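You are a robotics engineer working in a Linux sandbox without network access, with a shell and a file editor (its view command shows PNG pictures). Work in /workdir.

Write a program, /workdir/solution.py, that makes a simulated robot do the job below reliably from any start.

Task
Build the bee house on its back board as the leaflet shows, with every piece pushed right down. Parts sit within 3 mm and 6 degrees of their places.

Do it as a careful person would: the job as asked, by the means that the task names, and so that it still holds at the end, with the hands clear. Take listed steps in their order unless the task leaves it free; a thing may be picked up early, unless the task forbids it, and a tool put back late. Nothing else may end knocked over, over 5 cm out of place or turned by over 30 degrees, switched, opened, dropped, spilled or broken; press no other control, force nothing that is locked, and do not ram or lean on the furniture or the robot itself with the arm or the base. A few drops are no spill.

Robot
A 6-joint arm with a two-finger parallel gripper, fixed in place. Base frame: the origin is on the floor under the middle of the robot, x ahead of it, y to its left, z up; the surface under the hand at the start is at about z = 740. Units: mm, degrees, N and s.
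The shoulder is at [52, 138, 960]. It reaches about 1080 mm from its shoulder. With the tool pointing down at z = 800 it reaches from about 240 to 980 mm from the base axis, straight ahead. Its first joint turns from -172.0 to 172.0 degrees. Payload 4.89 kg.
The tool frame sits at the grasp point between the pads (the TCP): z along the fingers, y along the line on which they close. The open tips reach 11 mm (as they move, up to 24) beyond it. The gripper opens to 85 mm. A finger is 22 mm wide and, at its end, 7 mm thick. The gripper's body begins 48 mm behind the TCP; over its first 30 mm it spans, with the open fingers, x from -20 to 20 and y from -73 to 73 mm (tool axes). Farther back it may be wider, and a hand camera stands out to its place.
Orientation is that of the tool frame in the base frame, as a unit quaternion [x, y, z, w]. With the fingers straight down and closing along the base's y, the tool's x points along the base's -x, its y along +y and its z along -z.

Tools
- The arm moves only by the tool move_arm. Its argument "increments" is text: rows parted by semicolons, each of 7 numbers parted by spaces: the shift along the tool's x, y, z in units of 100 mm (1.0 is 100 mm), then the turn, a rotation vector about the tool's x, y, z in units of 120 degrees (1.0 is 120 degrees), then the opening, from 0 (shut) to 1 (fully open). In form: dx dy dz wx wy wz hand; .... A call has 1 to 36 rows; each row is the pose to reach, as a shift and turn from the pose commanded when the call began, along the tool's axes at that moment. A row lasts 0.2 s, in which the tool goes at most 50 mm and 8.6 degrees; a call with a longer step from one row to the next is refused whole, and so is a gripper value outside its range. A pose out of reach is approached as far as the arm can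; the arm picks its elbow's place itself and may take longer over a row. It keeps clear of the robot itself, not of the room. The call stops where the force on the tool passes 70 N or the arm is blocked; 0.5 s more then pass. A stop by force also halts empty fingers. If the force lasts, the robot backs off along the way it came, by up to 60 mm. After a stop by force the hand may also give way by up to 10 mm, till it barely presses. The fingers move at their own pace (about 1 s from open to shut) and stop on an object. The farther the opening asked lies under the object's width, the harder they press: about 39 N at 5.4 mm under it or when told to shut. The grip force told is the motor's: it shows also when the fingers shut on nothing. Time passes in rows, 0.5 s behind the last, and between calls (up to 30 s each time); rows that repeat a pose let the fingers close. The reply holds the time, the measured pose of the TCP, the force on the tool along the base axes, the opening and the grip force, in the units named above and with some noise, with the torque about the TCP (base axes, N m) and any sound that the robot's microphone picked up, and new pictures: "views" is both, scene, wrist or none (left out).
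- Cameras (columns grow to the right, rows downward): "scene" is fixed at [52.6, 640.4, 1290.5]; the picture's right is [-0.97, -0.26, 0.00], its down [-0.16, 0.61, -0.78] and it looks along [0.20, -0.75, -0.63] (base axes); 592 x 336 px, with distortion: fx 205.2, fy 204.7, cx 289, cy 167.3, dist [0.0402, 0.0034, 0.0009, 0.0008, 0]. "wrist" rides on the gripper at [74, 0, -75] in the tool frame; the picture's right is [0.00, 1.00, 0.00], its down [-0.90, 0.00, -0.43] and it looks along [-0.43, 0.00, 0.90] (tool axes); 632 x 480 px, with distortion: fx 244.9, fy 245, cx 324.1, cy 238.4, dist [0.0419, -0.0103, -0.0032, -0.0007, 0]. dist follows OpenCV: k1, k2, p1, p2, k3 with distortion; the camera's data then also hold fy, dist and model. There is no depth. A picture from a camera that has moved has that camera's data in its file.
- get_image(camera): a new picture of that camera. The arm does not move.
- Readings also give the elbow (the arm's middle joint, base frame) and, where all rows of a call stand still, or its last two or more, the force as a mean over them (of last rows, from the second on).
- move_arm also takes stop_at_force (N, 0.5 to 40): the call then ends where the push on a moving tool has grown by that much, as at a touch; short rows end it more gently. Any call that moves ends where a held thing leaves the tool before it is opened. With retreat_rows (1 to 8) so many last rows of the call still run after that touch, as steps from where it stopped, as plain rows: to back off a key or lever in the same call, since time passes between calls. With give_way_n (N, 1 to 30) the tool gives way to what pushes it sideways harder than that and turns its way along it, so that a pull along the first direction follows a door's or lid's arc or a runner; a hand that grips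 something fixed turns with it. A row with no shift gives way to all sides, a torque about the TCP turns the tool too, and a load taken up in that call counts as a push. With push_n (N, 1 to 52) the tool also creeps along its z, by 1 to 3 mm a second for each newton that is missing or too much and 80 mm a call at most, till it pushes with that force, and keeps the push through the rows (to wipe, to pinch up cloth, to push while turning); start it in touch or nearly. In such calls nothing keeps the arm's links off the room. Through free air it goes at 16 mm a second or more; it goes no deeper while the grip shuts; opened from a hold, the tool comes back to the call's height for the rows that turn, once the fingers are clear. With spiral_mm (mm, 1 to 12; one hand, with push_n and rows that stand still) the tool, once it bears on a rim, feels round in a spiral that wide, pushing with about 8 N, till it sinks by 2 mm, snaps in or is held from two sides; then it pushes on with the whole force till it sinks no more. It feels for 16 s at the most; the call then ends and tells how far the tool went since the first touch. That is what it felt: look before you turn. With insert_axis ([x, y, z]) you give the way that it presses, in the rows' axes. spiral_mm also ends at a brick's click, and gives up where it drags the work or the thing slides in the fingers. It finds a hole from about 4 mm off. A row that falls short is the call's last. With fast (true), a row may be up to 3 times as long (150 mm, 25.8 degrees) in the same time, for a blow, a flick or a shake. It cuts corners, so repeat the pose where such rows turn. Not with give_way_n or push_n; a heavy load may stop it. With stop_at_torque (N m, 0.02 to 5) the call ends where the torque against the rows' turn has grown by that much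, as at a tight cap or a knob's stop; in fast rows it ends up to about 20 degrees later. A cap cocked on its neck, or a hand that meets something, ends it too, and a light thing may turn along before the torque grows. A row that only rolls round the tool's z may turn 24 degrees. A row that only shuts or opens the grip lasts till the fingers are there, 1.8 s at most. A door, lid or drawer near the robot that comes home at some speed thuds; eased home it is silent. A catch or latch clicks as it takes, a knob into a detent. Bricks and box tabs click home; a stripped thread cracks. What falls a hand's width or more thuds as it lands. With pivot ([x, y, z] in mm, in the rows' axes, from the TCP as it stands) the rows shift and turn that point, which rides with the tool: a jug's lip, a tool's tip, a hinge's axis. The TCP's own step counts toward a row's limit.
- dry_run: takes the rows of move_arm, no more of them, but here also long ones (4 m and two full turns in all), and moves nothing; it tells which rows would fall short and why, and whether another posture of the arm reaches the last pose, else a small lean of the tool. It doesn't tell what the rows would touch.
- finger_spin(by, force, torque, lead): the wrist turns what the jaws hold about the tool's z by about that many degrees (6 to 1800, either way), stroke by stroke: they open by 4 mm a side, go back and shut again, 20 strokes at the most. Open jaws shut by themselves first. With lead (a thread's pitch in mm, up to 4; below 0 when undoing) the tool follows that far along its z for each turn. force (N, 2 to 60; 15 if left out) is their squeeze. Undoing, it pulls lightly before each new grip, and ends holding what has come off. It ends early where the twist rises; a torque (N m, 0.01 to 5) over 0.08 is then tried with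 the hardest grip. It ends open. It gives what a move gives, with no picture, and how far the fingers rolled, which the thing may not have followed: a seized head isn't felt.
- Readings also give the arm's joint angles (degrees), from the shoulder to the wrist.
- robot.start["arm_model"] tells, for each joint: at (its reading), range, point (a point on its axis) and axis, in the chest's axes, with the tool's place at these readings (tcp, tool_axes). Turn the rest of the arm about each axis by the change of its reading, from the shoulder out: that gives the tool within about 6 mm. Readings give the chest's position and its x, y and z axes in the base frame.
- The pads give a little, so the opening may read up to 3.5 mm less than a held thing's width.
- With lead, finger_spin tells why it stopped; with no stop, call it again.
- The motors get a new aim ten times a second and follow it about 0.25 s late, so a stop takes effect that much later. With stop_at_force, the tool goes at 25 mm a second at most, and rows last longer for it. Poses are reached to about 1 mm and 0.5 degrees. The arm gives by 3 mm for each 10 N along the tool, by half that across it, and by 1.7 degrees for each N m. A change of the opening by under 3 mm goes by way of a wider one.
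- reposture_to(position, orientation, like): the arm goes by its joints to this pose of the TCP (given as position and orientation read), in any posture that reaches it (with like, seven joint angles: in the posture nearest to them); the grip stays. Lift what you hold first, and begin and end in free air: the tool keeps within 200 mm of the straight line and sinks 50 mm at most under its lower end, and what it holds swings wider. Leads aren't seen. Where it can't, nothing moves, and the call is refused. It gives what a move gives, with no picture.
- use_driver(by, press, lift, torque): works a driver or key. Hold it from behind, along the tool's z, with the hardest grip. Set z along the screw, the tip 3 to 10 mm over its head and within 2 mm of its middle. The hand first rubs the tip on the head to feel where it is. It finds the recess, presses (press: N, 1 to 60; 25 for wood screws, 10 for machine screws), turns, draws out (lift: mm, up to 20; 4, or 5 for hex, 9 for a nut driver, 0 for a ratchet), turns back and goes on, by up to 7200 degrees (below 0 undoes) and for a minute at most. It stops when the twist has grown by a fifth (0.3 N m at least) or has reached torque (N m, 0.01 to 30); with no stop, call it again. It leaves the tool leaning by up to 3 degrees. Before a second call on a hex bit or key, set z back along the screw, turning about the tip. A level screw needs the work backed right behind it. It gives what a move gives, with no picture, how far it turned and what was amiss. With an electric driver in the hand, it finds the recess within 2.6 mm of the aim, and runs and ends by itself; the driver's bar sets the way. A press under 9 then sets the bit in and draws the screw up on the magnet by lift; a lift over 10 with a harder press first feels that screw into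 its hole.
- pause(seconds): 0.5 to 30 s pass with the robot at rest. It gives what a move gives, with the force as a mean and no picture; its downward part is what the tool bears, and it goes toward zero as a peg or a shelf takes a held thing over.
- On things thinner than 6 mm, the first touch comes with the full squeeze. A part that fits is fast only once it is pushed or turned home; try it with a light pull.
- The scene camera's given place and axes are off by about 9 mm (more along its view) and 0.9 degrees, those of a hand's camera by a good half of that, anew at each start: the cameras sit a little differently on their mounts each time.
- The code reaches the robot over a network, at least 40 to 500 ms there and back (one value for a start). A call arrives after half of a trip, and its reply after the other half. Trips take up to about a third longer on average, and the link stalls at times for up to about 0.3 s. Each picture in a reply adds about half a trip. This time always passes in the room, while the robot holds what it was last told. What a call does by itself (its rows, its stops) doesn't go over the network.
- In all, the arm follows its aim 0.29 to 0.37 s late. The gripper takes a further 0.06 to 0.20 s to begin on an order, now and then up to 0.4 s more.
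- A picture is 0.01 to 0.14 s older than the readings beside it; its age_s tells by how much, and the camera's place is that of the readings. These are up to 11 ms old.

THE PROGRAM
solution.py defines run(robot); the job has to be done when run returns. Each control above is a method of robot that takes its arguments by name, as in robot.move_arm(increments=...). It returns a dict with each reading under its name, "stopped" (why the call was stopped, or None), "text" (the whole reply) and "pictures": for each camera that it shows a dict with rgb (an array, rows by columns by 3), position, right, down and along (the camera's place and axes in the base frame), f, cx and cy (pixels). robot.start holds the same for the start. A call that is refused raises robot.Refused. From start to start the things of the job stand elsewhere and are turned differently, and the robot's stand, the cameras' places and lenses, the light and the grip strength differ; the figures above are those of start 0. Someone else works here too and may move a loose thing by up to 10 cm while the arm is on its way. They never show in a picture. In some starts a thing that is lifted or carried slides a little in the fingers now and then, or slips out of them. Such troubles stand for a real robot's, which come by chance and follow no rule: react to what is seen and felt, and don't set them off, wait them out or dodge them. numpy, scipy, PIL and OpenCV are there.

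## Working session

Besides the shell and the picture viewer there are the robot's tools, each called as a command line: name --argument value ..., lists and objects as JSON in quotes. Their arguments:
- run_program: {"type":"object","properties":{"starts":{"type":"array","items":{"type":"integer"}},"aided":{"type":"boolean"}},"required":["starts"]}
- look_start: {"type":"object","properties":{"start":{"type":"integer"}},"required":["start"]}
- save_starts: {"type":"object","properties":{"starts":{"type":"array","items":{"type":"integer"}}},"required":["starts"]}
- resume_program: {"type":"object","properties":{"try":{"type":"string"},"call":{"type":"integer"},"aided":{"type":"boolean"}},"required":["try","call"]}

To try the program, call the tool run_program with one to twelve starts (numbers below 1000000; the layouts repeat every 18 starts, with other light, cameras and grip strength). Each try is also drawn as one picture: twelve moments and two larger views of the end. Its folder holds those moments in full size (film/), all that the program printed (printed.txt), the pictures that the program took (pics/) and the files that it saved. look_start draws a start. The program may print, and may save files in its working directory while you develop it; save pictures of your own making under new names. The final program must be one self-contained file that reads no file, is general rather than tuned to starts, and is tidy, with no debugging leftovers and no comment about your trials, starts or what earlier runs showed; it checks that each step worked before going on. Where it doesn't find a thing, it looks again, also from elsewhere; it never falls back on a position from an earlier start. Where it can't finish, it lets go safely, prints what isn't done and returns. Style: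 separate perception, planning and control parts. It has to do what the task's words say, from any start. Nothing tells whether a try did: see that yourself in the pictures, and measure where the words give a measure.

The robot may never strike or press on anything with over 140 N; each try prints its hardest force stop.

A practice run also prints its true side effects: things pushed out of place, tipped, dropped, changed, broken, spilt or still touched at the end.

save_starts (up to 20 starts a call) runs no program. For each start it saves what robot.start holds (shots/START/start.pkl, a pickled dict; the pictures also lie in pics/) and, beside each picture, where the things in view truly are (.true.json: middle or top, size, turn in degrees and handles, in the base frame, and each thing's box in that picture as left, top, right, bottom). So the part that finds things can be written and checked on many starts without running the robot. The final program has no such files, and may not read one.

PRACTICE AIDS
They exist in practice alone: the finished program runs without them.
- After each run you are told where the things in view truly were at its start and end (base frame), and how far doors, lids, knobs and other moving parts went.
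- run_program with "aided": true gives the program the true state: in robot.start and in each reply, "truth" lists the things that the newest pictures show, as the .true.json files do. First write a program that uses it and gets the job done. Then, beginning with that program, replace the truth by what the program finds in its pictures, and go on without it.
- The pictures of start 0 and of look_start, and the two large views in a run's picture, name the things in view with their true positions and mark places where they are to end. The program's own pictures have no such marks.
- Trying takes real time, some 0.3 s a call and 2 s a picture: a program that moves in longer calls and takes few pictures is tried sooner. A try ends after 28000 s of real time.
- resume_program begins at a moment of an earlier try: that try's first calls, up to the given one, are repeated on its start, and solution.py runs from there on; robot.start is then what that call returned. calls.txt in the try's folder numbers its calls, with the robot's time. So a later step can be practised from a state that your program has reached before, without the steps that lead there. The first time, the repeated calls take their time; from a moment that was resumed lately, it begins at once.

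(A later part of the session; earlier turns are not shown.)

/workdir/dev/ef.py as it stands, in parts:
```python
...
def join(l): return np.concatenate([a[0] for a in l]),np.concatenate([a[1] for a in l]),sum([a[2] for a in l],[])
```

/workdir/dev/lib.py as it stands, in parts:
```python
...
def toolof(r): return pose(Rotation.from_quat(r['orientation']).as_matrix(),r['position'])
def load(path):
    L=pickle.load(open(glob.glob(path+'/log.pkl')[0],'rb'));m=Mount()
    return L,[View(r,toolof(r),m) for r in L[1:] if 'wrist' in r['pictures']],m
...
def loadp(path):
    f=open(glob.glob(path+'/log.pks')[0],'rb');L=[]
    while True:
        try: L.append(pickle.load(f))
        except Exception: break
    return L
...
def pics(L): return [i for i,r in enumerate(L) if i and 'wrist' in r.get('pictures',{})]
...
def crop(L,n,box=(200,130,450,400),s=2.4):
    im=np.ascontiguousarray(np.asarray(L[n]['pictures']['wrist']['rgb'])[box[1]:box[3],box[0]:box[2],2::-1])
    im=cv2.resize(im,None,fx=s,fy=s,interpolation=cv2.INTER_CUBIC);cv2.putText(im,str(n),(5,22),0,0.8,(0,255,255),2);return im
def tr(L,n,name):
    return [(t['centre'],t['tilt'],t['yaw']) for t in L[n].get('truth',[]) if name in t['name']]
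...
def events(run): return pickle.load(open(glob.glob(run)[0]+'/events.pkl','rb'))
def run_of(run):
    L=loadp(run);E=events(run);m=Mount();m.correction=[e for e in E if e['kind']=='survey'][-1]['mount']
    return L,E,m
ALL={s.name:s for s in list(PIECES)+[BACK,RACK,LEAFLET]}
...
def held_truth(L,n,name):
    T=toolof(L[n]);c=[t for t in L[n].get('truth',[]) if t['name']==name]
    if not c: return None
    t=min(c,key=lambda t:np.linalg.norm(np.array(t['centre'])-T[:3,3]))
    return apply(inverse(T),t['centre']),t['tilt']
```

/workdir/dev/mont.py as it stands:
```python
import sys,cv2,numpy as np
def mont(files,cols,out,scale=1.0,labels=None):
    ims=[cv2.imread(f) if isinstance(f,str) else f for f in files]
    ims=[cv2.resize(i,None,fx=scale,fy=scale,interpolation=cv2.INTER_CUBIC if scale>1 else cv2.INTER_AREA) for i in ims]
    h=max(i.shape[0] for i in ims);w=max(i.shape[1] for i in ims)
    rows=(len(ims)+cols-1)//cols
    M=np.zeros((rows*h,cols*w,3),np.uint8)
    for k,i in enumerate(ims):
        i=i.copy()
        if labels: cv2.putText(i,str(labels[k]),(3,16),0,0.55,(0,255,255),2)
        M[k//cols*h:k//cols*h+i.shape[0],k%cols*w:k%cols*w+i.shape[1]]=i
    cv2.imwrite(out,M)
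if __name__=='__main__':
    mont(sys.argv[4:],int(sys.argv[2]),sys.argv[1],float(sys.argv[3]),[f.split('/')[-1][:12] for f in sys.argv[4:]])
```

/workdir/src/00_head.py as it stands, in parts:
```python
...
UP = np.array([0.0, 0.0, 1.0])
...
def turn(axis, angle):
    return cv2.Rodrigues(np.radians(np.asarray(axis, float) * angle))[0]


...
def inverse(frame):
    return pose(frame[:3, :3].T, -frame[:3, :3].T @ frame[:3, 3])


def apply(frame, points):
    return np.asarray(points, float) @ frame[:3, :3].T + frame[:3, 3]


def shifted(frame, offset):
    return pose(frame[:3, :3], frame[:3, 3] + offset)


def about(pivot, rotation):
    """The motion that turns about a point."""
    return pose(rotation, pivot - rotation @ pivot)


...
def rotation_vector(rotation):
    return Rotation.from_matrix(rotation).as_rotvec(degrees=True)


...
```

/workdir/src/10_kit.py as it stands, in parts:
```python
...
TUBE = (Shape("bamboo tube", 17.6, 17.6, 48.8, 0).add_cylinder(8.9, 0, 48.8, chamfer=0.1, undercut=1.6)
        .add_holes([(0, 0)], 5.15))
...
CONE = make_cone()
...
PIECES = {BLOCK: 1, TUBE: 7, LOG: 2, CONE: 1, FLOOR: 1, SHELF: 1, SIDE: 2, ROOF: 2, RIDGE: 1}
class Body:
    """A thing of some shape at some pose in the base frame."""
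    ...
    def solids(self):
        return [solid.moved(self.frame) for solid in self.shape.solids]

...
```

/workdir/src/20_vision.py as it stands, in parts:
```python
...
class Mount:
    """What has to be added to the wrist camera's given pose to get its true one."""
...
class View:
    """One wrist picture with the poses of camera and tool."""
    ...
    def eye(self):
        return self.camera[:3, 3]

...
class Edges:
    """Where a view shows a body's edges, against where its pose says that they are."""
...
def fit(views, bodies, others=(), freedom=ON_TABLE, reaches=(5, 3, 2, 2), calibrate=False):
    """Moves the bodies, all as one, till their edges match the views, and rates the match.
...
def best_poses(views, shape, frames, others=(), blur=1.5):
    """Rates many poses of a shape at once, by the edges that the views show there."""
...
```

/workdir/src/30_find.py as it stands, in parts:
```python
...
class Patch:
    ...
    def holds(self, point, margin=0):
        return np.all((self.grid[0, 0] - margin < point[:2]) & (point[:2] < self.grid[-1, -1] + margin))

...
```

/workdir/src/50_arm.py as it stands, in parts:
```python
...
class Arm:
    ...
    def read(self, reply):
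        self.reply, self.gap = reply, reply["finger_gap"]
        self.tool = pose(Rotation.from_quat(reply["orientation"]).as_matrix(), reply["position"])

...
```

```bash
cd /workdir; grep -n -B4 -A1 "SETBACK" runs/010_start39/trace.txt | cut -c1-215; grep "searched" runs/010_start39/trace.txt | cut -c1-250; cat > /tmp/a.py <<'E'
exec(open('dev/lib.py').read())
L=loadp('runs/010_start39')
prev=None
for n in pics(L):
    b=tr(L,n,'back')
    if b and (prev is None or np.abs(np.array(b[0][0])-prev).max()>1.5): print(n,b);prev=np.array(b[0][0])
E
python3 /tmp/a.py
```

```text
136-84 t=286.0 n=1 {} p=[779.0, 344.3, 789.5] F=[0.9, 0.0, 0.1] gap=18.1 g=28.8  
137-   # took moved [-0.16 -0.04  0.  ] q 0.67 miss [-0.39  0.   -0.45]
138-85 t=288.9 n=21 {} p=[774.2, 343.1, 879.6] F=[-0.7, 0.3, 0.7] gap=0.0 g=14.9 stopped in row 11: the held thing left the tool; the command 
139-86 t=290.5 n=1 {} p=[775.3, 343.4, 880.1] F=[-0.5, 0.1, 0.1] gap=28.0 g=0.1  
140:   # SETBACK the bamboo tube slipped out [774.49 343.23 854.65]
141-87 t=292.6 n=6 {} p=[868.5, 340.9, 948.2] F=[0.1, -0.3, -0.1] gap=85.3 g=0.1  
--
153-96 t=315.1 n=1 {} p=[776.6, -72.3, 790.3] F=[-0.6, -0.5, -0.1] gap=17.0 g=28.8  
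154-   # took moved [0.25 0.14 0.  ] q 0.85 miss [-0.17  0.    0.35]
155-97 t=317.9 n=25 {} p=[776.1, -70.2, 882.4] F=[0.4, 0.3, -0.2] gap=0.2 g=22.7 stopped in row 11: the held thing left the tool; the command 
156-98 t=319.7 n=1 {} p=[776.5, -71.3, 882.5] F=[0.1, 0.2, -0.6] gap=26.9 g=0.0  
157:   # SETBACK the bamboo tube slipped out [776.22 -70.3  856.65]
158-99 t=321.8 n=6 {} p=[870.4, -66.7, 949.1] F=[0.5, -0.1, -0.1] gap=85.2 g=0.0  
--
213-131 t=425.2 n=19 {} p=[656.9, 285.3, 897.6] F=[-0.1, -0.5, -0.1] gap=85.1 g=0.0  
214-132 t=428.2 n=10 {} p=[608.9, 271.8, 908.2] F=[-0.1, 0.4, 0.6] gap=85.1 g=0.2  
215-133 t=431.2 n=10 {} p=[587.9, 261.2, 907.3] F=[0.6, -0.1, 0.1] gap=85.1 g=0.1  
216-   # house q 0.19 3873.85
217:   # SETBACK the house is not where it was [602.43 285.3  749.15]
218-134 t=436.9 n=18 {} p=[710.5, 286.3, 944.9] F=[0.5, -0.5, 0.3] gap=85.1 g=0.2  
--
405-   # inspect left side True [ 0.81 -0.09  0.06] 0.90
406-   # inspect right side True [0.76 0.21 0.38] 0.96
407-   # not shown ridge post [694.9  276.41 793.65] 0.11 210.60
408-   # inspect ridge post False [ 0.  8. 36.] 0.11
409:   # SETBACK the ridge post is not in its place [591.2  277.55 749.15]
410-228 t=734.3 n=18 {} p=[700.4, 277.2, 949.5] F=[0.6, 0.2, -0.5] gap=85.4 g=0.0  
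--
555-   # took moved [0.29 0.26 0.  ] q 0.95 miss [0.33 0.   0.34]
556-   # set down [550.   500.   740.15]
557-315 t=1181.1 n=11 {} p=[551.9, 502.0, 873.8] F=[-0.2, -0.3, 0.6] gap=0.0 g=19.5 stopped in row 9: the held thing left the tool; the commande 
558-316 t=1182.8 n=1 {} p=[552.0, 502.1, 873.6] F=[-0.2, -0.1, 0.2] gap=26.0 g=0.1  
559:   # SETBACK the roof board slipped out [551.45 501.83 844.95]
560-317 t=1186.5 n=14 {} p=[430.8, 100.0, 999.7] F=[0.9, 0.0, 0.7] gap=85.3 g=0.0  
   # searched [774.49 343.23 854.65] missing {} new [('bamboo tube', array([778.41, 343.83, 764.55]), 0, (0.94))] house [601.72 284.81 749.15]
   # searched [776.22 -70.3  856.65] missing {} new [('bamboo tube', array([779.39, -73.12, 764.55]), 0, (0.89))] house [601.81 285.34 749.15]
   # searched [602.43 285.3  749.15] missing {} new [] house [591.95 277.24 749.15]
   # searched [591.2  277.55 749.15] missing {} new [('ridge post', array([667.55, 261.86, 781.39]), 106, (0.69))] house [591.38 277.46 749.15]
1 [([600.0, 285.0, 760.0], 0, -90.0)]
80 [([602.0, 285.0, 760.0], 0, -90.0)]
127 [([591.0, 277.0, 760.0], 0, -91.0)]
```

```bash
cd /workdir; sed -n '194,210p' runs/010_start39/trace.txt | cut -c1-200;  sed -n '372,392p' runs/010_start39/trace.txt | cut -c1-200; sed -n '416,560p' runs/010_start39/trace.txt | grep "#" | cut -c1-190 | head -40; cat > /tmp/a.py <<'E'
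exec(open('dev/lib.py').read())
ims=[]
for run,ns in (('runs/010_start39',(120,216,230)),('runs/010_start43',(34,125,46)),('runs/010_start42',(25,28,32))):
    L=loadp(run)
    ims.append(np.hstack([crop(L,n,(190,130,460,400),2.2) for n in ns]))
cv2.imwrite('/tmp/m.png',np.vstack(ims))
E
python3 /tmp/a.py
```

```text
120 t=380.4 n=25 {} p=[523.0, 242.3, 879.6] F=[0.3, 0.4, 0.4] gap=17.2 g=29.4  
   # hold [-8.86  0.09 -2.4 ] [  0.14 -16.16  -0.02] 0.86
   # place [-0.34 -0.5   0.  ] 0.13 carrier q 0.78 117.70
121 t=383.0 n=4 {} p=[521.0, 239.5, 879.6] F=[-0.7, -0.3, 0.4] gap=17.2 g=28.8  
   # hold [0.02 0.03 0.  ] [ 0.06 -0.19  0.  ] 0.89
   # place [0.12 0.56 0.  ] -0.20 carrier q 0.38 35.20
122 t=386.1 n=9 {'stop_at_force': 6.0} p=[520.9, 241.1, 846.8] F=[-0.2, 0.4, 0.7] gap=17.2 g=29.4  
123 t=387.6 n=3 {'stop_at_force': 6.0} p=[521.9, 242.9, 837.6] F=[0.0, 0.2, 0.4] gap=17.2 g=28.4  
124 t=389.3 n=5 {'stop_at_force': 9.0} p=[521.8, 241.1, 833.0] F=[0.3, -0.3, 1.6] gap=17.2 g=28.7 stopped in row 4: the force on the tool changed by as much a 
125 t=390.6 n=2 {} p=[521.4, 240.6, 833.1] F=[-0.4, 0.1, 0.2] gap=17.2 g=28.6  
   # place [0.1  0.02 0.  ] 0.23 carrier q 0.76 15.80
126 t=408.3 n=3 {'push_n': 9.0, 'spiral_mm': 4} p=[518.2, 241.0, 828.9] F=[1.0, 1.5, 8.5] gap=17.2 g=28.9  the tool went since the first touch: [-3.4, 0.5, -4.0]
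   # lowered [-3.48 -0.81 16.17]
127 t=411.2 n=6 {} p=[518.0, 239.4, 857.3] F=[-0.3, 0.0, 0.5] gap=27.3 g=0.0  
   # house q 0.24 164.15
   # after False [ 0.11 -0.    0.  ] 0.89
128 t=414.1 n=9 {} p=[578.9, 283.6, 908.0] F=[0.1, 0.1, -0.1] gap=85.1 g=0.2  
   # took moved [-0.18 -0.09  0.  ] q 0.97 miss [-0.33  0.   -0.51]
216 t=693.5 n=21 {} p=[693.1, 276.5, 888.8] F=[-0.9, 0.0, -0.5] gap=16.0 g=28.2  
   # hold [-5.55 -0.08  7.63] [0.82 3.41 0.16] 0.94
   # house q 0.64 578.20
   # place [-0.71 -0.16  0.  ] -0.17 carrier q 0.76 79.10
217 t=696.0 n=4 {} p=[687.3, 271.5, 895.3] F=[-0.9, -0.5, 0.2] gap=16.0 g=28.8  
   # hold [-0.24  0.22 -0.  ] [ 0.13 -0.06  0.07] 0.87
   # place [ 0.26 -0.12  0.  ] -0.07 carrier q 0.82 80.90
218 t=699.4 n=10 {'stop_at_force': 6.0} p=[688.2, 269.9, 856.3] F=[0.1, 0.6, 0.2] gap=16.0 g=28.8  
219 t=700.8 n=3 {'stop_at_force': 6.0} p=[689.8, 269.7, 846.0] F=[-0.2, 1.2, 0.4] gap=16.0 g=29.0  
220 t=702.7 n=8 {'stop_at_force': 9.0} p=[688.7, 271.3, 835.4] F=[0.5, -0.8, -0.3] gap=16.0 g=28.5 stopped in row 6: the force on the tool changed by as much a 
   # lowered [-0.36  1.1  14.5 ]
221 t=704.9 n=6 {} p=[689.3, 270.7, 857.1] F=[0.1, -0.1, -1.3] gap=26.7 g=0.0  
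   # not shown ridge post [694.07 276.82 785.65] 0.06 35.10
   # after False [0. 0. 0.] 0.06
222 t=707.9 n=9 {} p=[566.2, 276.7, 909.3] F=[0.4, 0.2, -0.4] gap=85.4 g=0.1  
223 t=711.5 n=13 {} p=[594.5, 303.9, 909.0] F=[-0.2, -0.7, 0.0] gap=85.4 g=0.0  
224 t=714.1 n=8 {} p=[581.1, 287.4, 910.7] F=[0.3, -0.7, -0.3] gap=85.4 g=0.1  
225 t=718.9 n=19 {} p=[646.6, 276.5, 900.9] F=[0.2, -0.3, 0.2] gap=85.4 g=0.0  
226 t=722.0 n=10 {} p=[597.5, 264.8, 910.5] F=[0.0, 0.5, 0.2] gap=85.4 g=0.1  
227 t=725.0 n=10 {} p=[577.1, 254.6, 907.9] F=[0.7, -0.1, 0.1] gap=85.4 g=0.1  
   # searched [591.2  277.55 749.15] missing {} new [('ridge post', array([667.55, 261.86, 781.39]), 106, (0.69))] house [591.38 277.46 749.15]
   # ===== ridge post
   # plan roof board [478.51 430.12 767.65] hold [ 0.    0.   56.01] lean 0.00 gap 40 to [550.   500.   740.15] [ 0. 26. -0.] 0.04
   # took moved [ 0.34 -0.05  0.  ] q 0.89 miss [-0.18  0.    0.14]
   # set down [550.   500.   740.15]
   # hold [0.46 0.13 0.  ] [ 0.04 -0.43 -0.09] 1.00
   # ===== ridge post
   # plan roof board [548.41 499.55 767.65] hold [ 0.    0.   56.01] lean 0.00 gap 40 to [550.   500.   740.15] [ 0. 26.  0.] 0.00
   # took moved [0.59 0.18 0.  ] q 0.94 miss [ 0.21  0.   -0.26]
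   # set down [550.   500.   740.15]
   # hold [1.1  0.12 0.  ] [0.1  0.74 0.04] 0.96
   # ===== ridge post
   # plan roof board [551.05 499.66 767.65] hold [ 0.    0.   56.01] lean 0.00 gap 40 to [550.   500.   740.15] [ 0. 26.  0.] 0.00
   # took moved [0.64 0.27 0.  ] q 0.98 miss [-0.1   0.   -0.76]
   # set down [550.   500.   740.15]
   # hold [ 0.87  0.45 -0.  ] [ 0.26  0.75 -0.11] 0.97
   # ===== ridge post
   # plan roof board [550.19 500.17 767.65] hold [ 0.    0.   56.01] lean 0.00 gap 40 to [550.   500.   740.15] [ 0. 26.  0.] 0.00
   # took moved [ 0.99 -0.14  0.  ] q 0.91 miss [ 0.1   0.   -1.06]
   # set down [550.   500.   740.15]
   # hold [0.29 0.33 0.  ] [ 0.16 -0.44 -0.03] 0.97
   # ===== ridge post
   # plan roof board [550.99 499.9  767.65] hold [ 0.    0.   56.01] lean 0.00 gap 40 to [550.   500.   740.15] [ 0. 26.  0.] 0.00
   # took moved [ 0.67 -0.6   0.  ] q 0.94 miss [ 0.84  0.   -0.86]
   # set down [550.   500.   740.15]
   # hold [ 0.89 -0.14 -0.  ] [-0.07  0.59 -0.03] 1.00
   # ===== ridge post
   # plan roof board [550.56 499.63 767.65] hold [ 0.    0.   56.01] lean 0.00 gap 40 to [550.   500.   740.15] [ 0. 26.  0.] 0.00
   # took moved [0.64 0.1  0.  ] q 0.94 miss [-0.9   0.   -0.86]
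   # set down [550.   500.   740.15]
   # hold [ 1.11  0.48 -0.  ] [ 0.26  0.52 -0.04] 0.97
   # ===== ridge post
   # plan roof board [549.34 500.2  767.65] hold [ 0.    0.   56.01] lean 0.00 gap 40 to [550.   500.   740.15] [ 0. 26.  0.] 0.00
   # took moved [ 0.62 -0.24  0.  ] q 0.92 miss [-0.25  0.   -0.16]
   # set down [550.   500.   740.15]
   # hold [-0.1   0.23  0.  ] [ 0.09 -0.12  0.11] 0.97
   # ===== ridge post
   # plan roof board [548.99 499.78 767.65] hold [ 0.    0.   56.01] lean 0.00 gap 40 to [550.   500.   740.15] [ 0. 26.  0.] 0.00
   # took moved [ 0.2  -0.29  0.  ] q 0.91 miss [ 1.    0.   -0.76]
   # set down [550.   500.   740.15]
```

View /tmp/m.png

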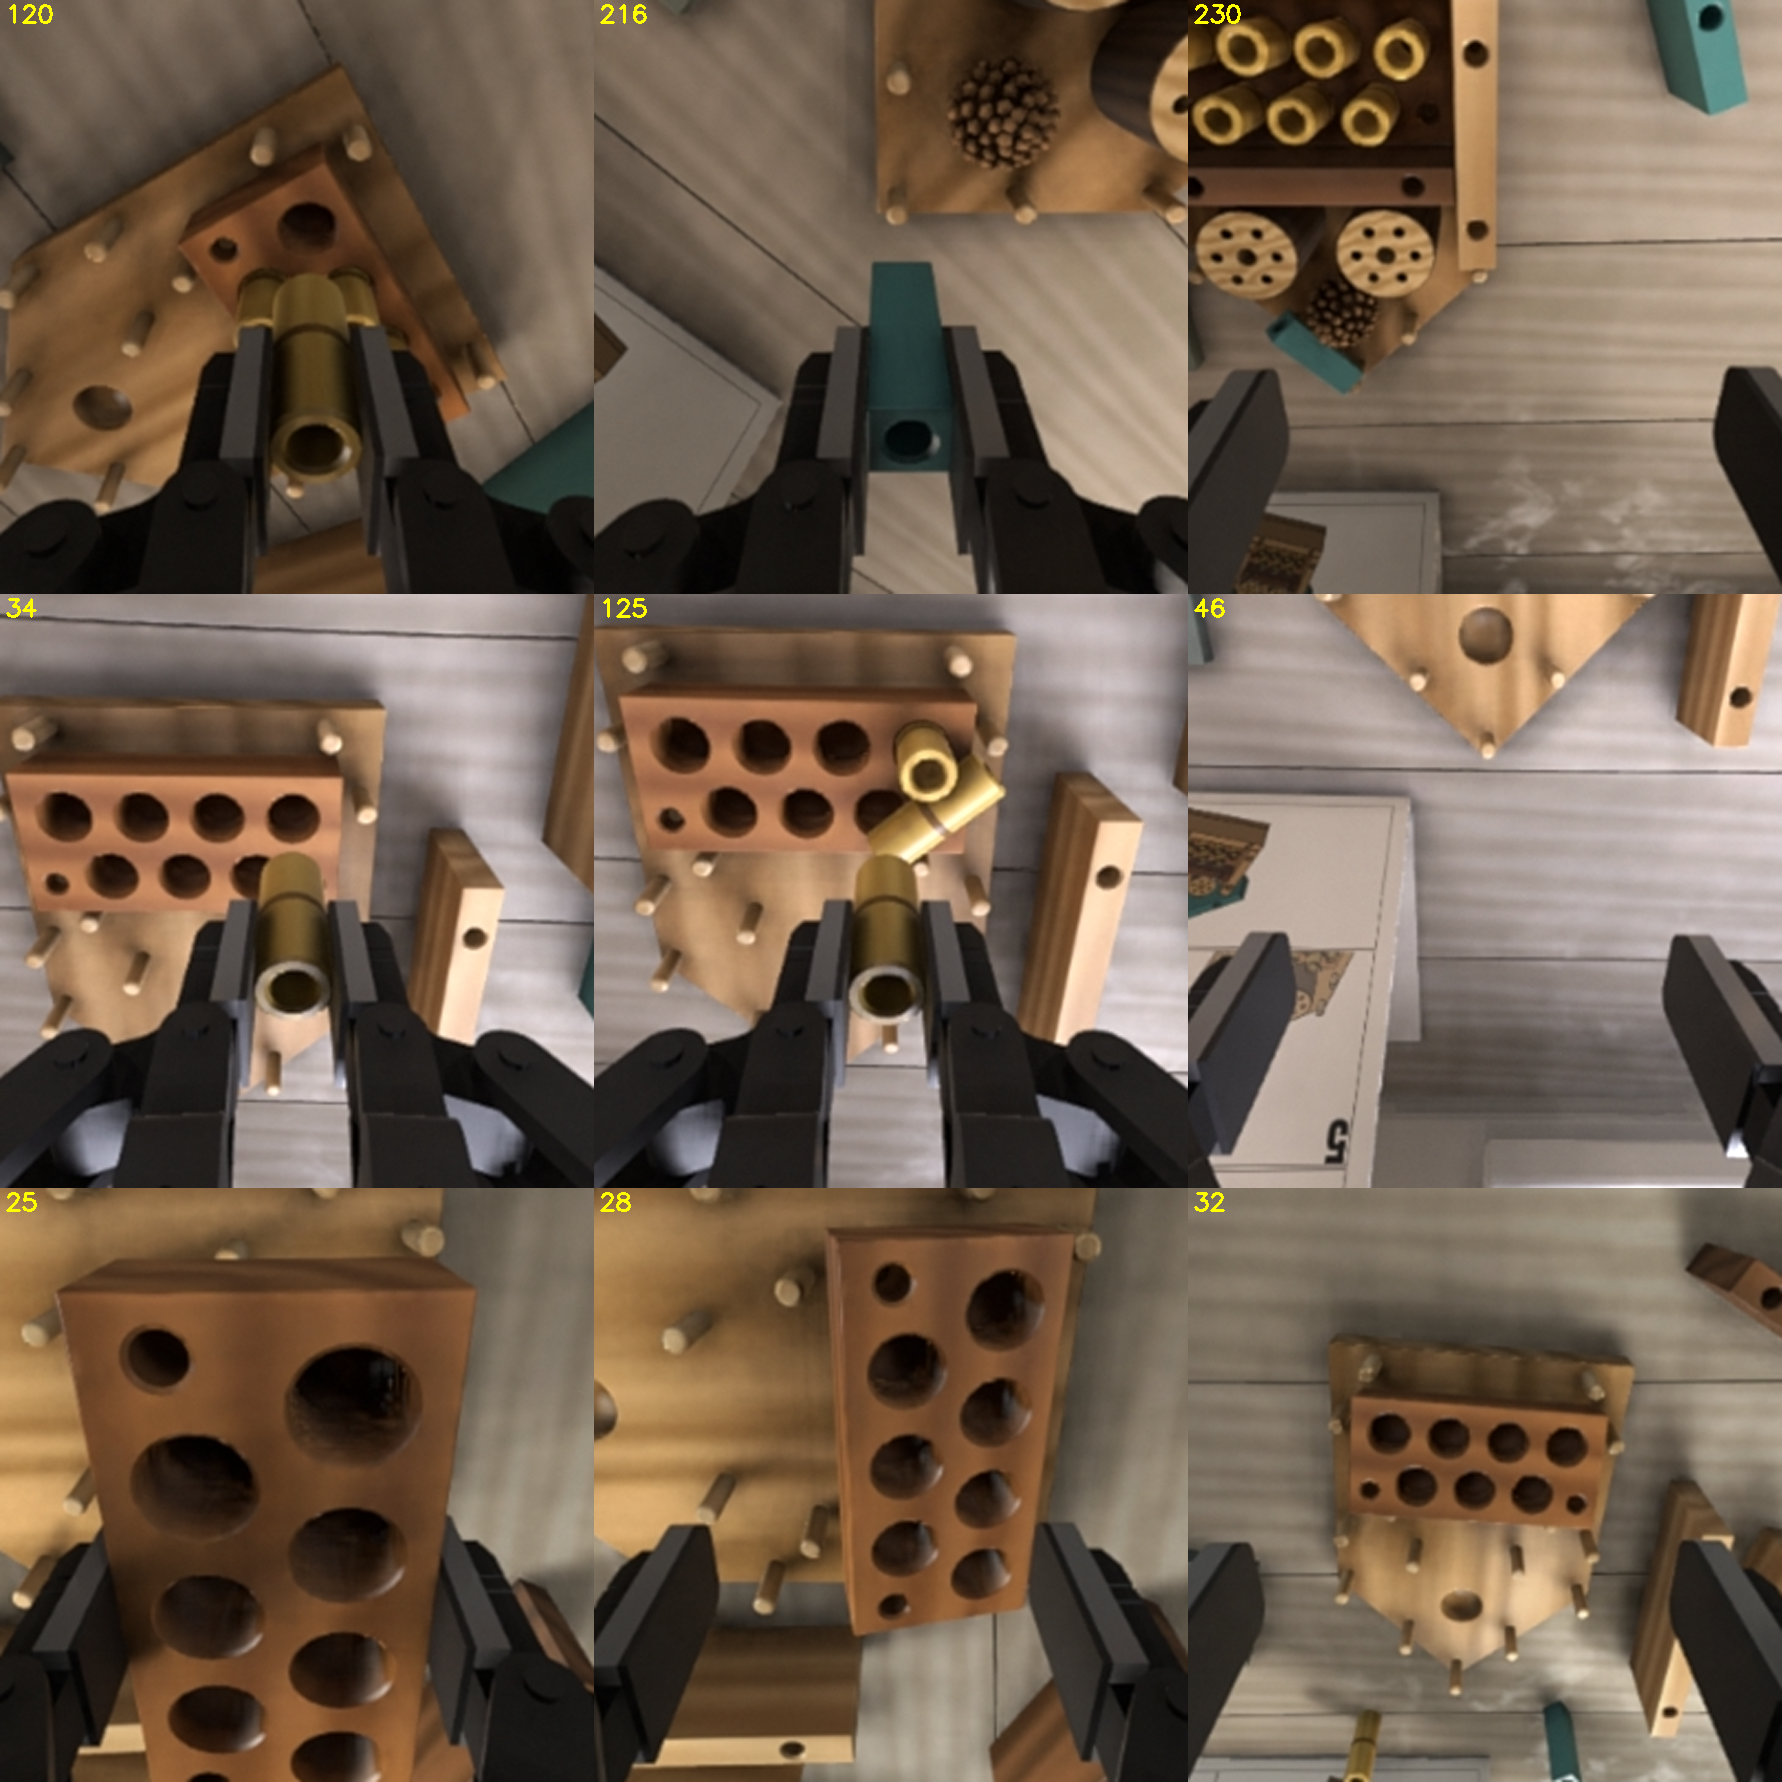

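```bash
cd /workdir; cat > /tmp/a.py <<'E'
exec(open('dev/lib.py').read())
for run in sorted(glob.glob('runs/010_*')):
    L,E,m=run_of(run);out=[]
    for e in E:
        if e['kind']=='took': h0=e['hold'];first=True
        if e['kind']=='hold' and first:
            first=False
            s=ALL[e['shape']];t=held_truth(L,e['n'],s.name);c=s.height/2*UP
            if t is None: continue
            d=t[0]-apply(h0,c)
            out.append('%s%d(%.1f,%.1f,%d)'%(s.name[:2],e['n'],d[0],d[2],t[1]))
    print(run[-2:],' '.join(out))
L=loadp('runs/010_start39')
for n in (116,120): print(n,L[n]['position'],tr(L,n,'tube'))
E
python3 /tmp/a.py; sed -n '185,194p' runs/010_start39/trace.txt | cut -c1-200
```

```text
37 ne25(0.2,1.0,0) ba34(0.9,-0.0,0) ba43(-0.1,-0.6,1) ba52(0.5,0.7,0) ba61(0.0,0.1,0) ba76(0.9,0.4,0) ba85(0.8,-1.9,0) ba95(0.6,0.2,0) ba102(0.7,0.5,0) sh138(0.6,-0.1,0) fl151(0.8,0.5,0) si160(1.5,0.6,0) si171(0.2,0.7,0) ri181(1.0,-0.0,1) ri188(1.5,0.2,0) ro197(0.7,0.0,1) ro206(1.3,-0.2,0)
38 ne25(-0.6,1.2,0) ba34(-0.5,0.7,0) ba43(0.3,0.3,1) ba52(-0.4,0.5,0) ba61(-1.0,0.1,0) ba70(0.3,0.9,0) ba79(0.4,0.4,1) ba89(0.2,0.5,0) ba96(0.3,0.6,0) sh132(0.5,1.0,1) fl145(0.6,1.2,0) si158(-0.2,1.1,0) si168(0.9,0.3,0) si175(0.7,0.6,0) ri187(0.6,1.1,0) ri194(-0.2,0.5,0) ro203(0.2,0.3,1) ro212(0.3,0.7,0)
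39 ne25(0.7,0.5,0) ba36(1.1,0.3,0) ba45(-0.7,0.1,0) ba54(-0.6,0.0,0) ba65(1.4,0.2,0) ba74(0.0,-0.5,0) ba109(-0.1,-0.0,0) ba120(-0.2,-2.5,0) sh171(0.8,-0.1,1) fl184(1.1,0.3,1) si194(0.3,-0.1,1) si205(1.1,-0.1,0) ri216(0.7,-0.2,1) ro238(0.9,-0.3,0) ro245(1.1,0.3,0) ro252(1.0,0.0,1) ro259(0.9,0.3,1) ro266(1.2,-0.2,1) ro273(0.6,0.3,1) ro280(-0.1,0.1,0) ro287(0.2,-0.1,0) ro294(1.3,0.7,0) ro301(-0.1,0.5,0) ro308(0.1,0.1,0)
40 ne25(0.5,0.5,0) ba34(0.7,0.1,0) ba43(0.7,-0.1,0) ba52(0.9,0.4,0) ba61(0.9,-0.0,0) ba76(0.3,0.5,0) ba85(0.7,0.7,0) ba94(0.7,0.6,0) sh130(0.2,0.2,1) fl143(1.8,0.2,0) si156(0.9,0.1,0) si165(0.4,0.8,0) ri175(1.5,-0.7,0) ri182(1.1,1.0,0) ro191(1.1,-0.3,1) ro200(0.9,0.9,0)
42 ne25(-0.5,0.5,0)
43 ne25(0.9,0.7,0) ba34(0.5,0.4,0) ba70(0.9,0.1,0) ba85(0.5,0.2,0)
45 ne25(0.8,0.3,0) ba34(0.6,0.7,0) ba43(0.4,0.5,0) ba52(-0.0,0.4,0) ba61(0.2,0.8,0) ba70(0.1,-0.1,0) ba79(0.4,0.2,0) ba88(0.3,-0.1,1) sh129(-0.1,0.6,0) fl142(0.5,1.2,0) si153(0.7,0.5,1) si167(0.7,0.4,0) si174(0.4,0.8,1) ri185(0.8,0.6,1) ro194(0.5,0.4,0) ro203(0.1,0.1,1)
46 ne25(-0.3,1.0,0) ba34(0.1,0.0,1) ba43(-0.3,0.7,0) ba52(-0.3,0.6,0) ba63(-0.0,0.5,0) ba74(-0.3,0.8,0) ba83(-0.4,0.5,1) ba92(-0.6,0.0,0) sh128(-0.4,0.8,0) sh135(0.2,-0.1,1) fl150(0.5,0.7,0) si163(-0.0,0.3,1) si174(0.4,0.9,0) ri186(0.2,0.4,0) ri193(-0.4,0.9,0) ro202(0.7,0.4,0) ro211(0.3,0.4,0)
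116 [780.7, -73.6, 858.8] [([779.0, -73.0, 764.0], 0, 39.0), ([547.0, 284.0, 789.0], 0, 121.0), ([523.0, 327.0, 789.0], 0, 73.0), ([548.0, 313.0, 789.0], 0, 108.0), ([548.0, 257.0, 789.0], 0, -128.0), ([523.0, 299.0, 789.0], 0, -22.0), ([523.0, 270.0, 789.0], 0, -49.0)]
120 [523.0, 242.3, 879.6] [([523.0, 242.0, 857.0], 0, 97.0), ([547.0, 284.0, 789.0], 0, 121.0), ([523.0, 327.0, 789.0], 0, 73.0), ([548.0, 313.0, 789.0], 0, 108.0), ([548.0, 257.0, 789.0], 0, -128.0), ([523.0, 299.0, 789.0], 0, -22.0), ([523.0, 270.0, 789.0], 0, -49.0)]
   # house q 0.59 604.75
   # after True [ 0.64 -0.    0.  ] 0.88
   # ===== bamboo tube 7
   # plan bamboo tube [779.39 -73.12 764.55] hold [ 0.   0.  49.8] lean 0.00 gap 41.60 to [522.9  243.03 764.15] [ 0.  27.6  0.3] 0.30
116 t=367.6 n=13 {} p=[780.7, -73.6, 858.8] F=[0.7, 0.3, 0.2] gap=41.4 g=0.1  
117 t=371.1 n=13 {'stop_at_force': 6.0} p=[779.1, -72.6, 805.6] F=[0.1, -0.4, -1.0] gap=41.2 g=0.0  
118 t=372.8 n=4 {'stop_at_force': 6.0} p=[780.6, -74.0, 789.7] F=[0.1, 0.0, -0.1] gap=41.2 g=0.0  
119 t=374.4 n=1 {} p=[780.0, -73.4, 789.7] F=[0.4, -0.4, -0.5] gap=17.2 g=28.6  
   # took moved [0.11 0.12 0.  ] q 0.93 miss [ 0.5   0.   -0.25]
120 t=380.4 n=25 {} p=[523.0, 242.3, 879.6] F=[0.3, 0.4, 0.4] gap=17.2 g=29.4  
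```

```bash
cd /workdir; cat > dev/t10.py <<'E'
exec(open('dev/lib.py').read())
def dataset(pat='runs/01*_*'):
    D=[]
    for run in sorted(glob.glob(pat)):
        f=run+'/holds.pkl'
        if not os.path.exists(f):
            if not os.path.exists(run+'/events.pkl'): continue
            L,E,m=run_of(run);out=[]
            for e in E:
                if e['kind']=='took': h0=e['hold'];first=True
                if e['kind']=='hold' and first:
                    first=False
                    out.append((run[5:],e['n'],L[e['n']],m.correction,e['shape'],h0,held_truth(L,e['n'],e['shape'])))
            pickle.dump(out,open(f,'wb'))
        for name,n,r,c,s,h0,t in pickle.load(open(f,'rb')):
            m=Mount();m.correction=c
            D.append((name,n,View(r,toolof(r),m),ALL[s],h0,t))
    return D
if __name__=='__main__' and len(sys.argv)==1:
    D=dataset()
    for fr,label in (((3,1,0,1,1.5,1),'steady'),((3,1,0,0,0,0),'xy'),((3,1,3,1,1.5,1),'xyz+tilt'),((3,1,3,0,0,0),'xyz')):
        print(label)
        for S in PIECES:
            R=[]
            for name,n,v,s,h0,t in D:
                if s is not S: continue
                b=Body(s,v.tool@h0);axes=np.kron(np.eye(2),v.tool[:3,:3])
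                fit([v],[b],freedom=axes@np.diag(fr)*1.0)
                h=inverse(v.tool)@b.frame
                R.append(np.r_[(h-h0)[:3,3],rotation_vector(h[:3,:3]@h0[:3,:3].T)[1],b.quality,b.evidence])
            R=np.array(R);print('  %-14s'%S.name,len(R),'mean',R.mean(0),'sd',R.std(0)[:5],'minq %.2f'%R[:,4].min())
E
python3 dev/t10.py
```

```text
steady
  nesting block  8 mean [ -0.57   0.23  -0.    -0.41   0.71 156.3 ] sd [0.52 0.26 0.   0.39 0.03] minq 0.68
  bamboo tube    47 mean [ 0.    0.04 -0.01  0.31  0.83 18.31] sd [0.55 0.27 0.05 0.44 0.11] minq 0.51
  drilled log    12 mean [-0.32  0.07 -0.    0.05  0.99 62.25] sd [0.28 0.24 0.   0.15 0.01] minq 0.97
  pine cone      6 mean [-0.47  0.03 -0.   -0.55  0.59 31.83] sd [0.55 0.13 0.   0.46 0.06] minq 0.50
  floor board    6 mean [ 0.26 -0.03 -0.   -0.02  0.83 24.87] sd [0.55 0.15 0.   0.49 0.21] minq 0.53
  shelf board    7 mean [ 0.12  0.18 -0.   -0.25  0.87 29.77] sd [0.35 0.23 0.   0.25 0.07] minq 0.76
  side board     14 mean [ 0.11 -0.06  0.   -0.12  0.86 28.13] sd [0.4  0.23 0.01 0.22 0.07] minq 0.70
  roof board     21 mean [ 0.56  0.1  -0.    0.15  0.93 30.35] sd [0.5  0.25 0.   0.35 0.08] minq 0.69
  ridge post     10 mean [-0.34  0.1   0.   -0.41  0.76 13.49] sd [0.3  0.27 0.02 0.39 0.16] minq 0.40
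xy
  nesting block  8 mean [ -0.28   0.25   0.    -0.     0.69 156.18] sd [0.65 0.33 0.   0.   0.04] minq 0.65
  bamboo tube    47 mean [-0.23  0.05  0.   -0.    0.82 18.27] sd [0.63 0.22 0.   0.   0.13] minq 0.42
  drilled log    12 mean [-0.37  0.08 -0.    0.    0.98 62.46] sd [0.33 0.18 0.   0.   0.01] minq 0.95
  pine cone      6 mean [-0.5   0.12  0.   -0.    0.59 32.33] sd [0.53 0.19 0.   0.   0.05] minq 0.48
  floor board    6 mean [ 0.17  0.1  -0.    0.    0.81 24.87] sd [0.49 0.27 0.   0.   0.21] minq 0.48
  shelf board    7 mean [ 0.42  0.3   0.   -0.    0.83 29.77] sd [0.25 0.36 0.   0.   0.06] minq 0.72
  side board     14 mean [ 0.26  0.16  0.   -0.    0.83 28.29] sd [0.41 0.21 0.   0.   0.08] minq 0.65
  roof board     21 mean [ 0.38  0.22  0.    0.    0.93 30.35] sd [0.33 0.29 0.   0.   0.07] minq 0.75
  ridge post     10 mean [ 0.06  0.11 -0.    0.    0.73 13.81] sd [0.51 0.23 0.   0.   0.16] minq 0.40
xyz+tilt
  nesting block  8 mean [ -0.59   0.19  -0.04  -0.45   0.72 155.91] sd [0.52 0.27 0.26 0.38 0.03] minq 0.67
  bamboo tube    47 mean [ 0.2   0.03 -0.39  0.17  0.83 18.14] sd [0.58 0.27 0.61 0.3  0.12] minq 0.48
  drilled log    12 mean [ 0.08  0.08 -0.93 -0.33  1.   61.26] sd [0.25 0.29 0.16 0.2  0.01] minq 0.98
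  pine cone      6 mean [-0.42 -0.03 -0.13 -0.56  0.6  32.  ] sd [0.5  0.22 1.19 0.23 0.04] minq 0.53
  floor board    6 mean [ 0.37 -0.03  0.08  0.06  0.84 24.87] sd [0.64 0.17 0.45 0.58 0.19] minq 0.55
  shelf board    7 mean [ 0.08  0.18  0.52 -0.12  0.88 29.77] sd [0.35 0.21 0.38 0.29 0.07] minq 0.72
  side board     14 mean [ 0.05 -0.04  0.66  0.16  0.87 28.17] sd [0.35 0.27 0.82 0.35 0.07] minq 0.65
  roof board     21 mean [ 0.54  0.17  0.98  0.62  0.96 30.26] sd [0.52 0.21 0.69 0.51 0.06] minq 0.76
  ridge post     10 mean [-0.64  0.11  0.58 -0.21  0.77 13.53] sd [0.29 0.26 0.51 0.26 0.16] minq 0.40
xyz
  nesting block  8 mean [ -0.24   0.24  -0.1   -0.     0.7  156.43] sd [0.63 0.34 0.24 0.   0.04] minq 0.66
  bamboo tube    47 mean [ 0.21  0.03 -0.51 -0.    0.84 18.27] sd [0.56 0.25 0.72 0.   0.1 ] minq 0.60
  drilled log    12 mean [ 0.3   0.07 -0.8   0.    0.99 61.41] sd [0.25 0.2  0.15 0.   0.02] minq 0.94
  pine cone      6 mean [-0.2   0.04 -0.5  -0.    0.61 32.67] sd [0.72 0.11 0.76 0.   0.06] minq 0.50
  floor board    6 mean [ 0.37  0.1  -0.1   0.    0.83 24.87] sd [0.4  0.27 0.57 0.   0.19] minq 0.55
  shelf board    7 mean [ 0.26  0.28  0.44 -0.    0.87 29.77] sd [0.44 0.35 0.71 0.   0.06] minq 0.72
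  side board     14 mean [-0.07  0.2   0.54 -0.    0.85 28.  ] sd [0.37 0.22 0.73 0.   0.07] minq 0.66
  roof board     21 mean [-0.06  0.26  0.72  0.    0.93 30.26] sd [0.39 0.29 0.59 0.   0.07] minq 0.70
  ridge post     10 mean [-0.68  0.16  0.87  0.    0.77 13.61] sd [0.35 0.22 0.75 0.   0.16] minq 0.40
```

```bash
cd /workdir; cat > dev/t11.py <<'E'
sys=__import__('sys');sys.argv=['x','y'];exec(open('dev/t10.py').read())
D=dataset();rng=np.random.default_rng(0)
def cands(v,s,hold):
    axes=np.kron(np.eye(2),v.tool[:3,:3]);spin=np.array([1,1.5,1])*{CONE:0,TUBE:1-np.abs(hold[:3,2])}.get(s,1)
    fr=axes@np.diag([3,1,3,*spin]);out=[]
    starts=[v.tool@hold]
    sl=[v.tool@shifted(about(15*UP,turn((0,1,0),t)),(x,0,z))@hold for t in (range(-12,13,3) if s is not CONE else [0]) for x in np.arange(-8,8.1,1.5) for z in np.arange(-8,10.1,1.5)]
    sc=best_poses([v],s,sl,blur=1.5);order=np.argsort(-sc)
    for i in order[:60]:
        if len(starts)<7 and all(np.abs(apply(sl[i],s.points[::5])-apply(f,s.points[::5])).max()>3 for f in starts): starts.append(sl[i])
    for f in starts:
        b=Body(s,f);fit([v],[b],freedom=fr,reaches=(5,3,2,2));h=inverse(v.tool)@b.frame
        mv=h@inverse(hold);d=np.linalg.norm(apply(mv,15*UP)-15*UP);a=np.linalg.norm(rotation_vector(mv[:3,:3]))
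        e=Edges(v,b,b.solids(),2)
        tight=(e.weights*(e.trust>0)*np.exp(-0.5*(e.offsets/0.6)**2)).sum() if e.count else 0
        out.append((h,b.quality,b.evidence,d,a,tight))
    return out
R=[]
for name,n,v,s,h0,t in D:
    if t is not None and abs(t[0][2]-apply(h0,s.height/2*UP)[2])>1.8: continue
    for k,(mag,tilt) in enumerate(((0,0),(3,0),(6,0),(3,6))):
        a=rng.uniform(0,2*np.pi);P=shifted(about(15*UP,turn((0,1,0),tilt*rng.choice([-1,1])*(s is not CONE))),(mag*np.cos(a),0,mag*np.sin(a)))
        R.append((name,n,s.name,k,h0,cands(v,s,P@h0)))
pickle.dump(R,open('/tmp/cands.pkl','wb'))
E
time python3 dev/t11.py; cat > /tmp/a.py <<'E'
exec(open('dev/lib.py').read())
R=pickle.load(open('/tmp/cands.pkl','rb'))
def ev(label,score):
    bad=collections.defaultdict(lambda:np.zeros(4,int));N=collections.Counter()
    for name,n,s,k,h0,C in R:
        c=max(enumerate(C),key=lambda ic:score(ic[0],ic[1],C))[1];e=(c[0]-h0)[:3,3]
        bad[s][k]+=abs(e[0])>2 or abs(e[2])>3.5;N[s]+=k==0
    print(label,' '.join(f'{s[:4]}{N[s]}:{b}' for s,b in bad.items()),sum(bad.values()))
ev('local',lambda i,c,C:-i)
ev('q',lambda i,c,C:c[1])
for lam in (0.01,0.02,0.04):
  ev('tight/E0 %g'%lam,lambda i,c,C:c[5]/max(x[2] for x in C)-lam*(c[3]+0.5*c[4]))
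  ev('tight/E %g'%lam,lambda i,c,C:c[5]/c[2]-lam*(c[3]+0.5*c[4]))
  ev('q %g'%lam,lambda i,c,C:c[1]-lam*(c[3]+0.5*c[4]))
E
python3 /tmp/a.py
```

```text
local nest8:[0 2 7 2] bamb45:[ 1  9 39 28] dril12:[0 0 9 1] pine6:[0 0 6 1] shel7:[0 2 5 6] floo6:[0 0 5 6] side14:[ 0  1  9 12] ridg10:[0 1 7 9] roof21:[ 0  0 14 16] [  1  15 101  81]
q nest8:[1 1 0 0] bamb45:[11 22 19 17] dril12:[0 0 0 0] pine6:[5 4 6 4] shel7:[3 4 4 4] floo6:[4 2 3 3] side14:[ 8  7 10  9] ridg10:[4 2 3 3] roof21:[2 3 2 4] [38 45 47 44]
tight/E0 0.01 nest8:[0 0 0 0] bamb45:[ 3 13 22 16] dril12:[0 0 0 0] pine6:[3 5 4 3] shel7:[2 5 2 6] floo6:[1 0 2 2] side14:[6 4 7 7] ridg10:[3 4 5 5] roof21:[1 2 1 4] [19 33 43 43]
tight/E 0.01 nest8:[0 0 0 0] bamb45:[ 8 13 20 11] dril12:[0 0 0 0] pine6:[3 4 5 4] shel7:[1 4 2 5] floo6:[0 1 2 2] side14:[0 2 6 5] ridg10:[1 3 3 6] roof21:[2 1 1 4] [15 28 39 37]
q 0.01 nest8:[1 1 0 0] bamb45:[ 6 15 18 16] dril12:[0 0 0 0] pine6:[3 3 6 3] shel7:[3 3 4 4] floo6:[1 0 2 3] side14:[ 8  6  9 11] ridg10:[1 3 3 3] roof21:[2 2 2 3] [25 33 44 43]
tight/E0 0.02 nest8:[0 0 0 0] bamb45:[ 1 11 24 14] dril12:[0 0 0 0] pine6:[1 2 5 1] shel7:[0 3 2 7] floo6:[1 0 2 2] side14:[3 2 7 7] ridg10:[2 4 5 6] roof21:[1 2 1 4] [ 9 24 46 41]
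tight/E 0.02 nest8:[0 0 0 0] bamb45:[ 4 13 21 12] dril12:[0 0 0 0] pine6:[1 2 5 1] shel7:[0 2 2 7] floo6:[0 0 2 2] side14:[0 1 5 7] ridg10:[0 3 4 4] roof21:[2 1 1 4] [ 7 22 40 37]
q 0.02 nest8:[1 1 0 0] bamb45:[ 3 10 17 15] dril12:[0 0 0 0] pine6:[2 2 5 3] shel7:[1 3 2 6] floo6:[1 0 2 4] side14:[ 3  2  7 10] ridg10:[1 2 4 4] roof21:[1 1 2 6] [13 21 39 48]
tight/E0 0.04 nest8:[0 0 0 0] bamb45:[ 1  8 26 20] dril12:[0 0 0 0] pine6:[1 1 5 0] shel7:[0 2 2 6] floo6:[0 0 2 4] side14:[ 0  1  4 10] ridg10:[0 2 5 8] roof21:[1 0 1 8] [ 3 14 45 56]
tight/E 0.04 nest8:[0 0 0 0] bamb45:[ 2 10 21 18] dril12:[0 0 0 0] pine6:[1 0 5 0] shel7:[0 2 1 6] floo6:[0 0 2 4] side14:[0 2 3 9] ridg10:[0 2 4 4] roof21:[1 1 1 7] [ 4 17 37 48]
q 0.04 nest8:[1 1 0 0] bamb45:[ 2  8 21 18] dril12:[0 0 0 0] pine6:[0 1 4 1] shel7:[0 1 3 6] floo6:[0 0 2 4] side14:[ 1  2  5 12] ridg10:[0 2 6 4] roof21:[1 0 1 8] [ 5 15 42 53]
real	1m55.392s
user	1m50.520s
sys	0m5.055s
```

```bash
cd /workdir; grep -h "house q" runs/010_start{37,38,40,45,46}/trace.txt | awk '{print $4}' | sort -n | head -20 | tr '\n' ' '; echo; grep -h "# took" runs/010_*/trace.txt | sed 's/.* q //' | awk '{print $1}' | sort -n | head -8 | tr '\n' ' '; echo;  grep -h "# after" runs/010_start{37,38,40,45,46}/trace.txt | awk '{print $NF}' | sort -n | head -8 | tr '\n' ' '; echo; grep -c spiral_mm runs/010_*/trace.txt; grep -h "# inspect\|pressed" runs/010_start{37,38,40,45,46}/trace.txt | grep -v "tube" | cut -c5-90 | awk 'NR%3==0' | head -30; grep -h "inspect bamboo" runs/010_start{37,38,40,45,46}/trace.txt | cut -c 30-| sort | awk 'NR%4==0'
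```

```text
0.52 0.56 0.56 0.57 0.57 0.57 0.58 0.58 0.60 0.61 0.61 0.62 0.62 0.63 0.63 0.63 0.64 0.64 0.65 
0.62 0.67 0.73 0.74 0.74 0.75 0.78 0.79 
0.61 0.66 0.66 0.67 0.67 0.71 0.72 0.74 
runs/010_start37/trace.txt:2
runs/010_start38/trace.txt:1
runs/010_start39/trace.txt:8
runs/010_start40/trace.txt:1
runs/010_start42/trace.txt:0
runs/010_start43/trace.txt:1
runs/010_start45/trace.txt:3
runs/010_start46/trace.txt:5
 inspect right log True [0.1  1.19 0.05] 0.99
 inspect left side True [0.45 0.3  0.09] 0.93
 inspect right roof True [0.65 1.07 0.14] 0.93
 inspect left log True [0.79 0.7  0.88] 0.98
 inspect floor True [0.34 0.4  0.25] 0.95
 inspect left roof True [0.47 0.14 0.36] 0.92
 pressed floor -0.96
 inspect shelf True [0.5  0.21 0.05] 0.93
 inspect right side True [0.69 0.2  0.36] 0.95
 pressed shelf -1.04
 inspect right log True [1.34 0.93 0.  ] 0.96
 inspect left side True [0.34 0.46 0.2 ] 0.90
 inspect right roof True [0.96 0.58 0.12] 0.96
 inspect left log True [0.4  0.33 0.05] 0.97
 inspect floor True [ 0.48 -0.07  0.32] 0.97
 inspect left roof True [ 0.34 -0.02  0.92] 0.89
ue [ 0.17 -0.41  0.  ] 0.92
ue [ 0.38 -0.33  0.  ] 0.91
ue [ 0.59 -0.11  0.  ] 0.93
ue [0.42 0.29 0.  ] 0.94
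ue [0.61 0.07 0.  ] 0.94
ue [0.89 0.01 0.  ] 0.92
ue [1.03 0.62 0.  ] 0.95
ue [1.46 0.1  0.  ] 0.94
```

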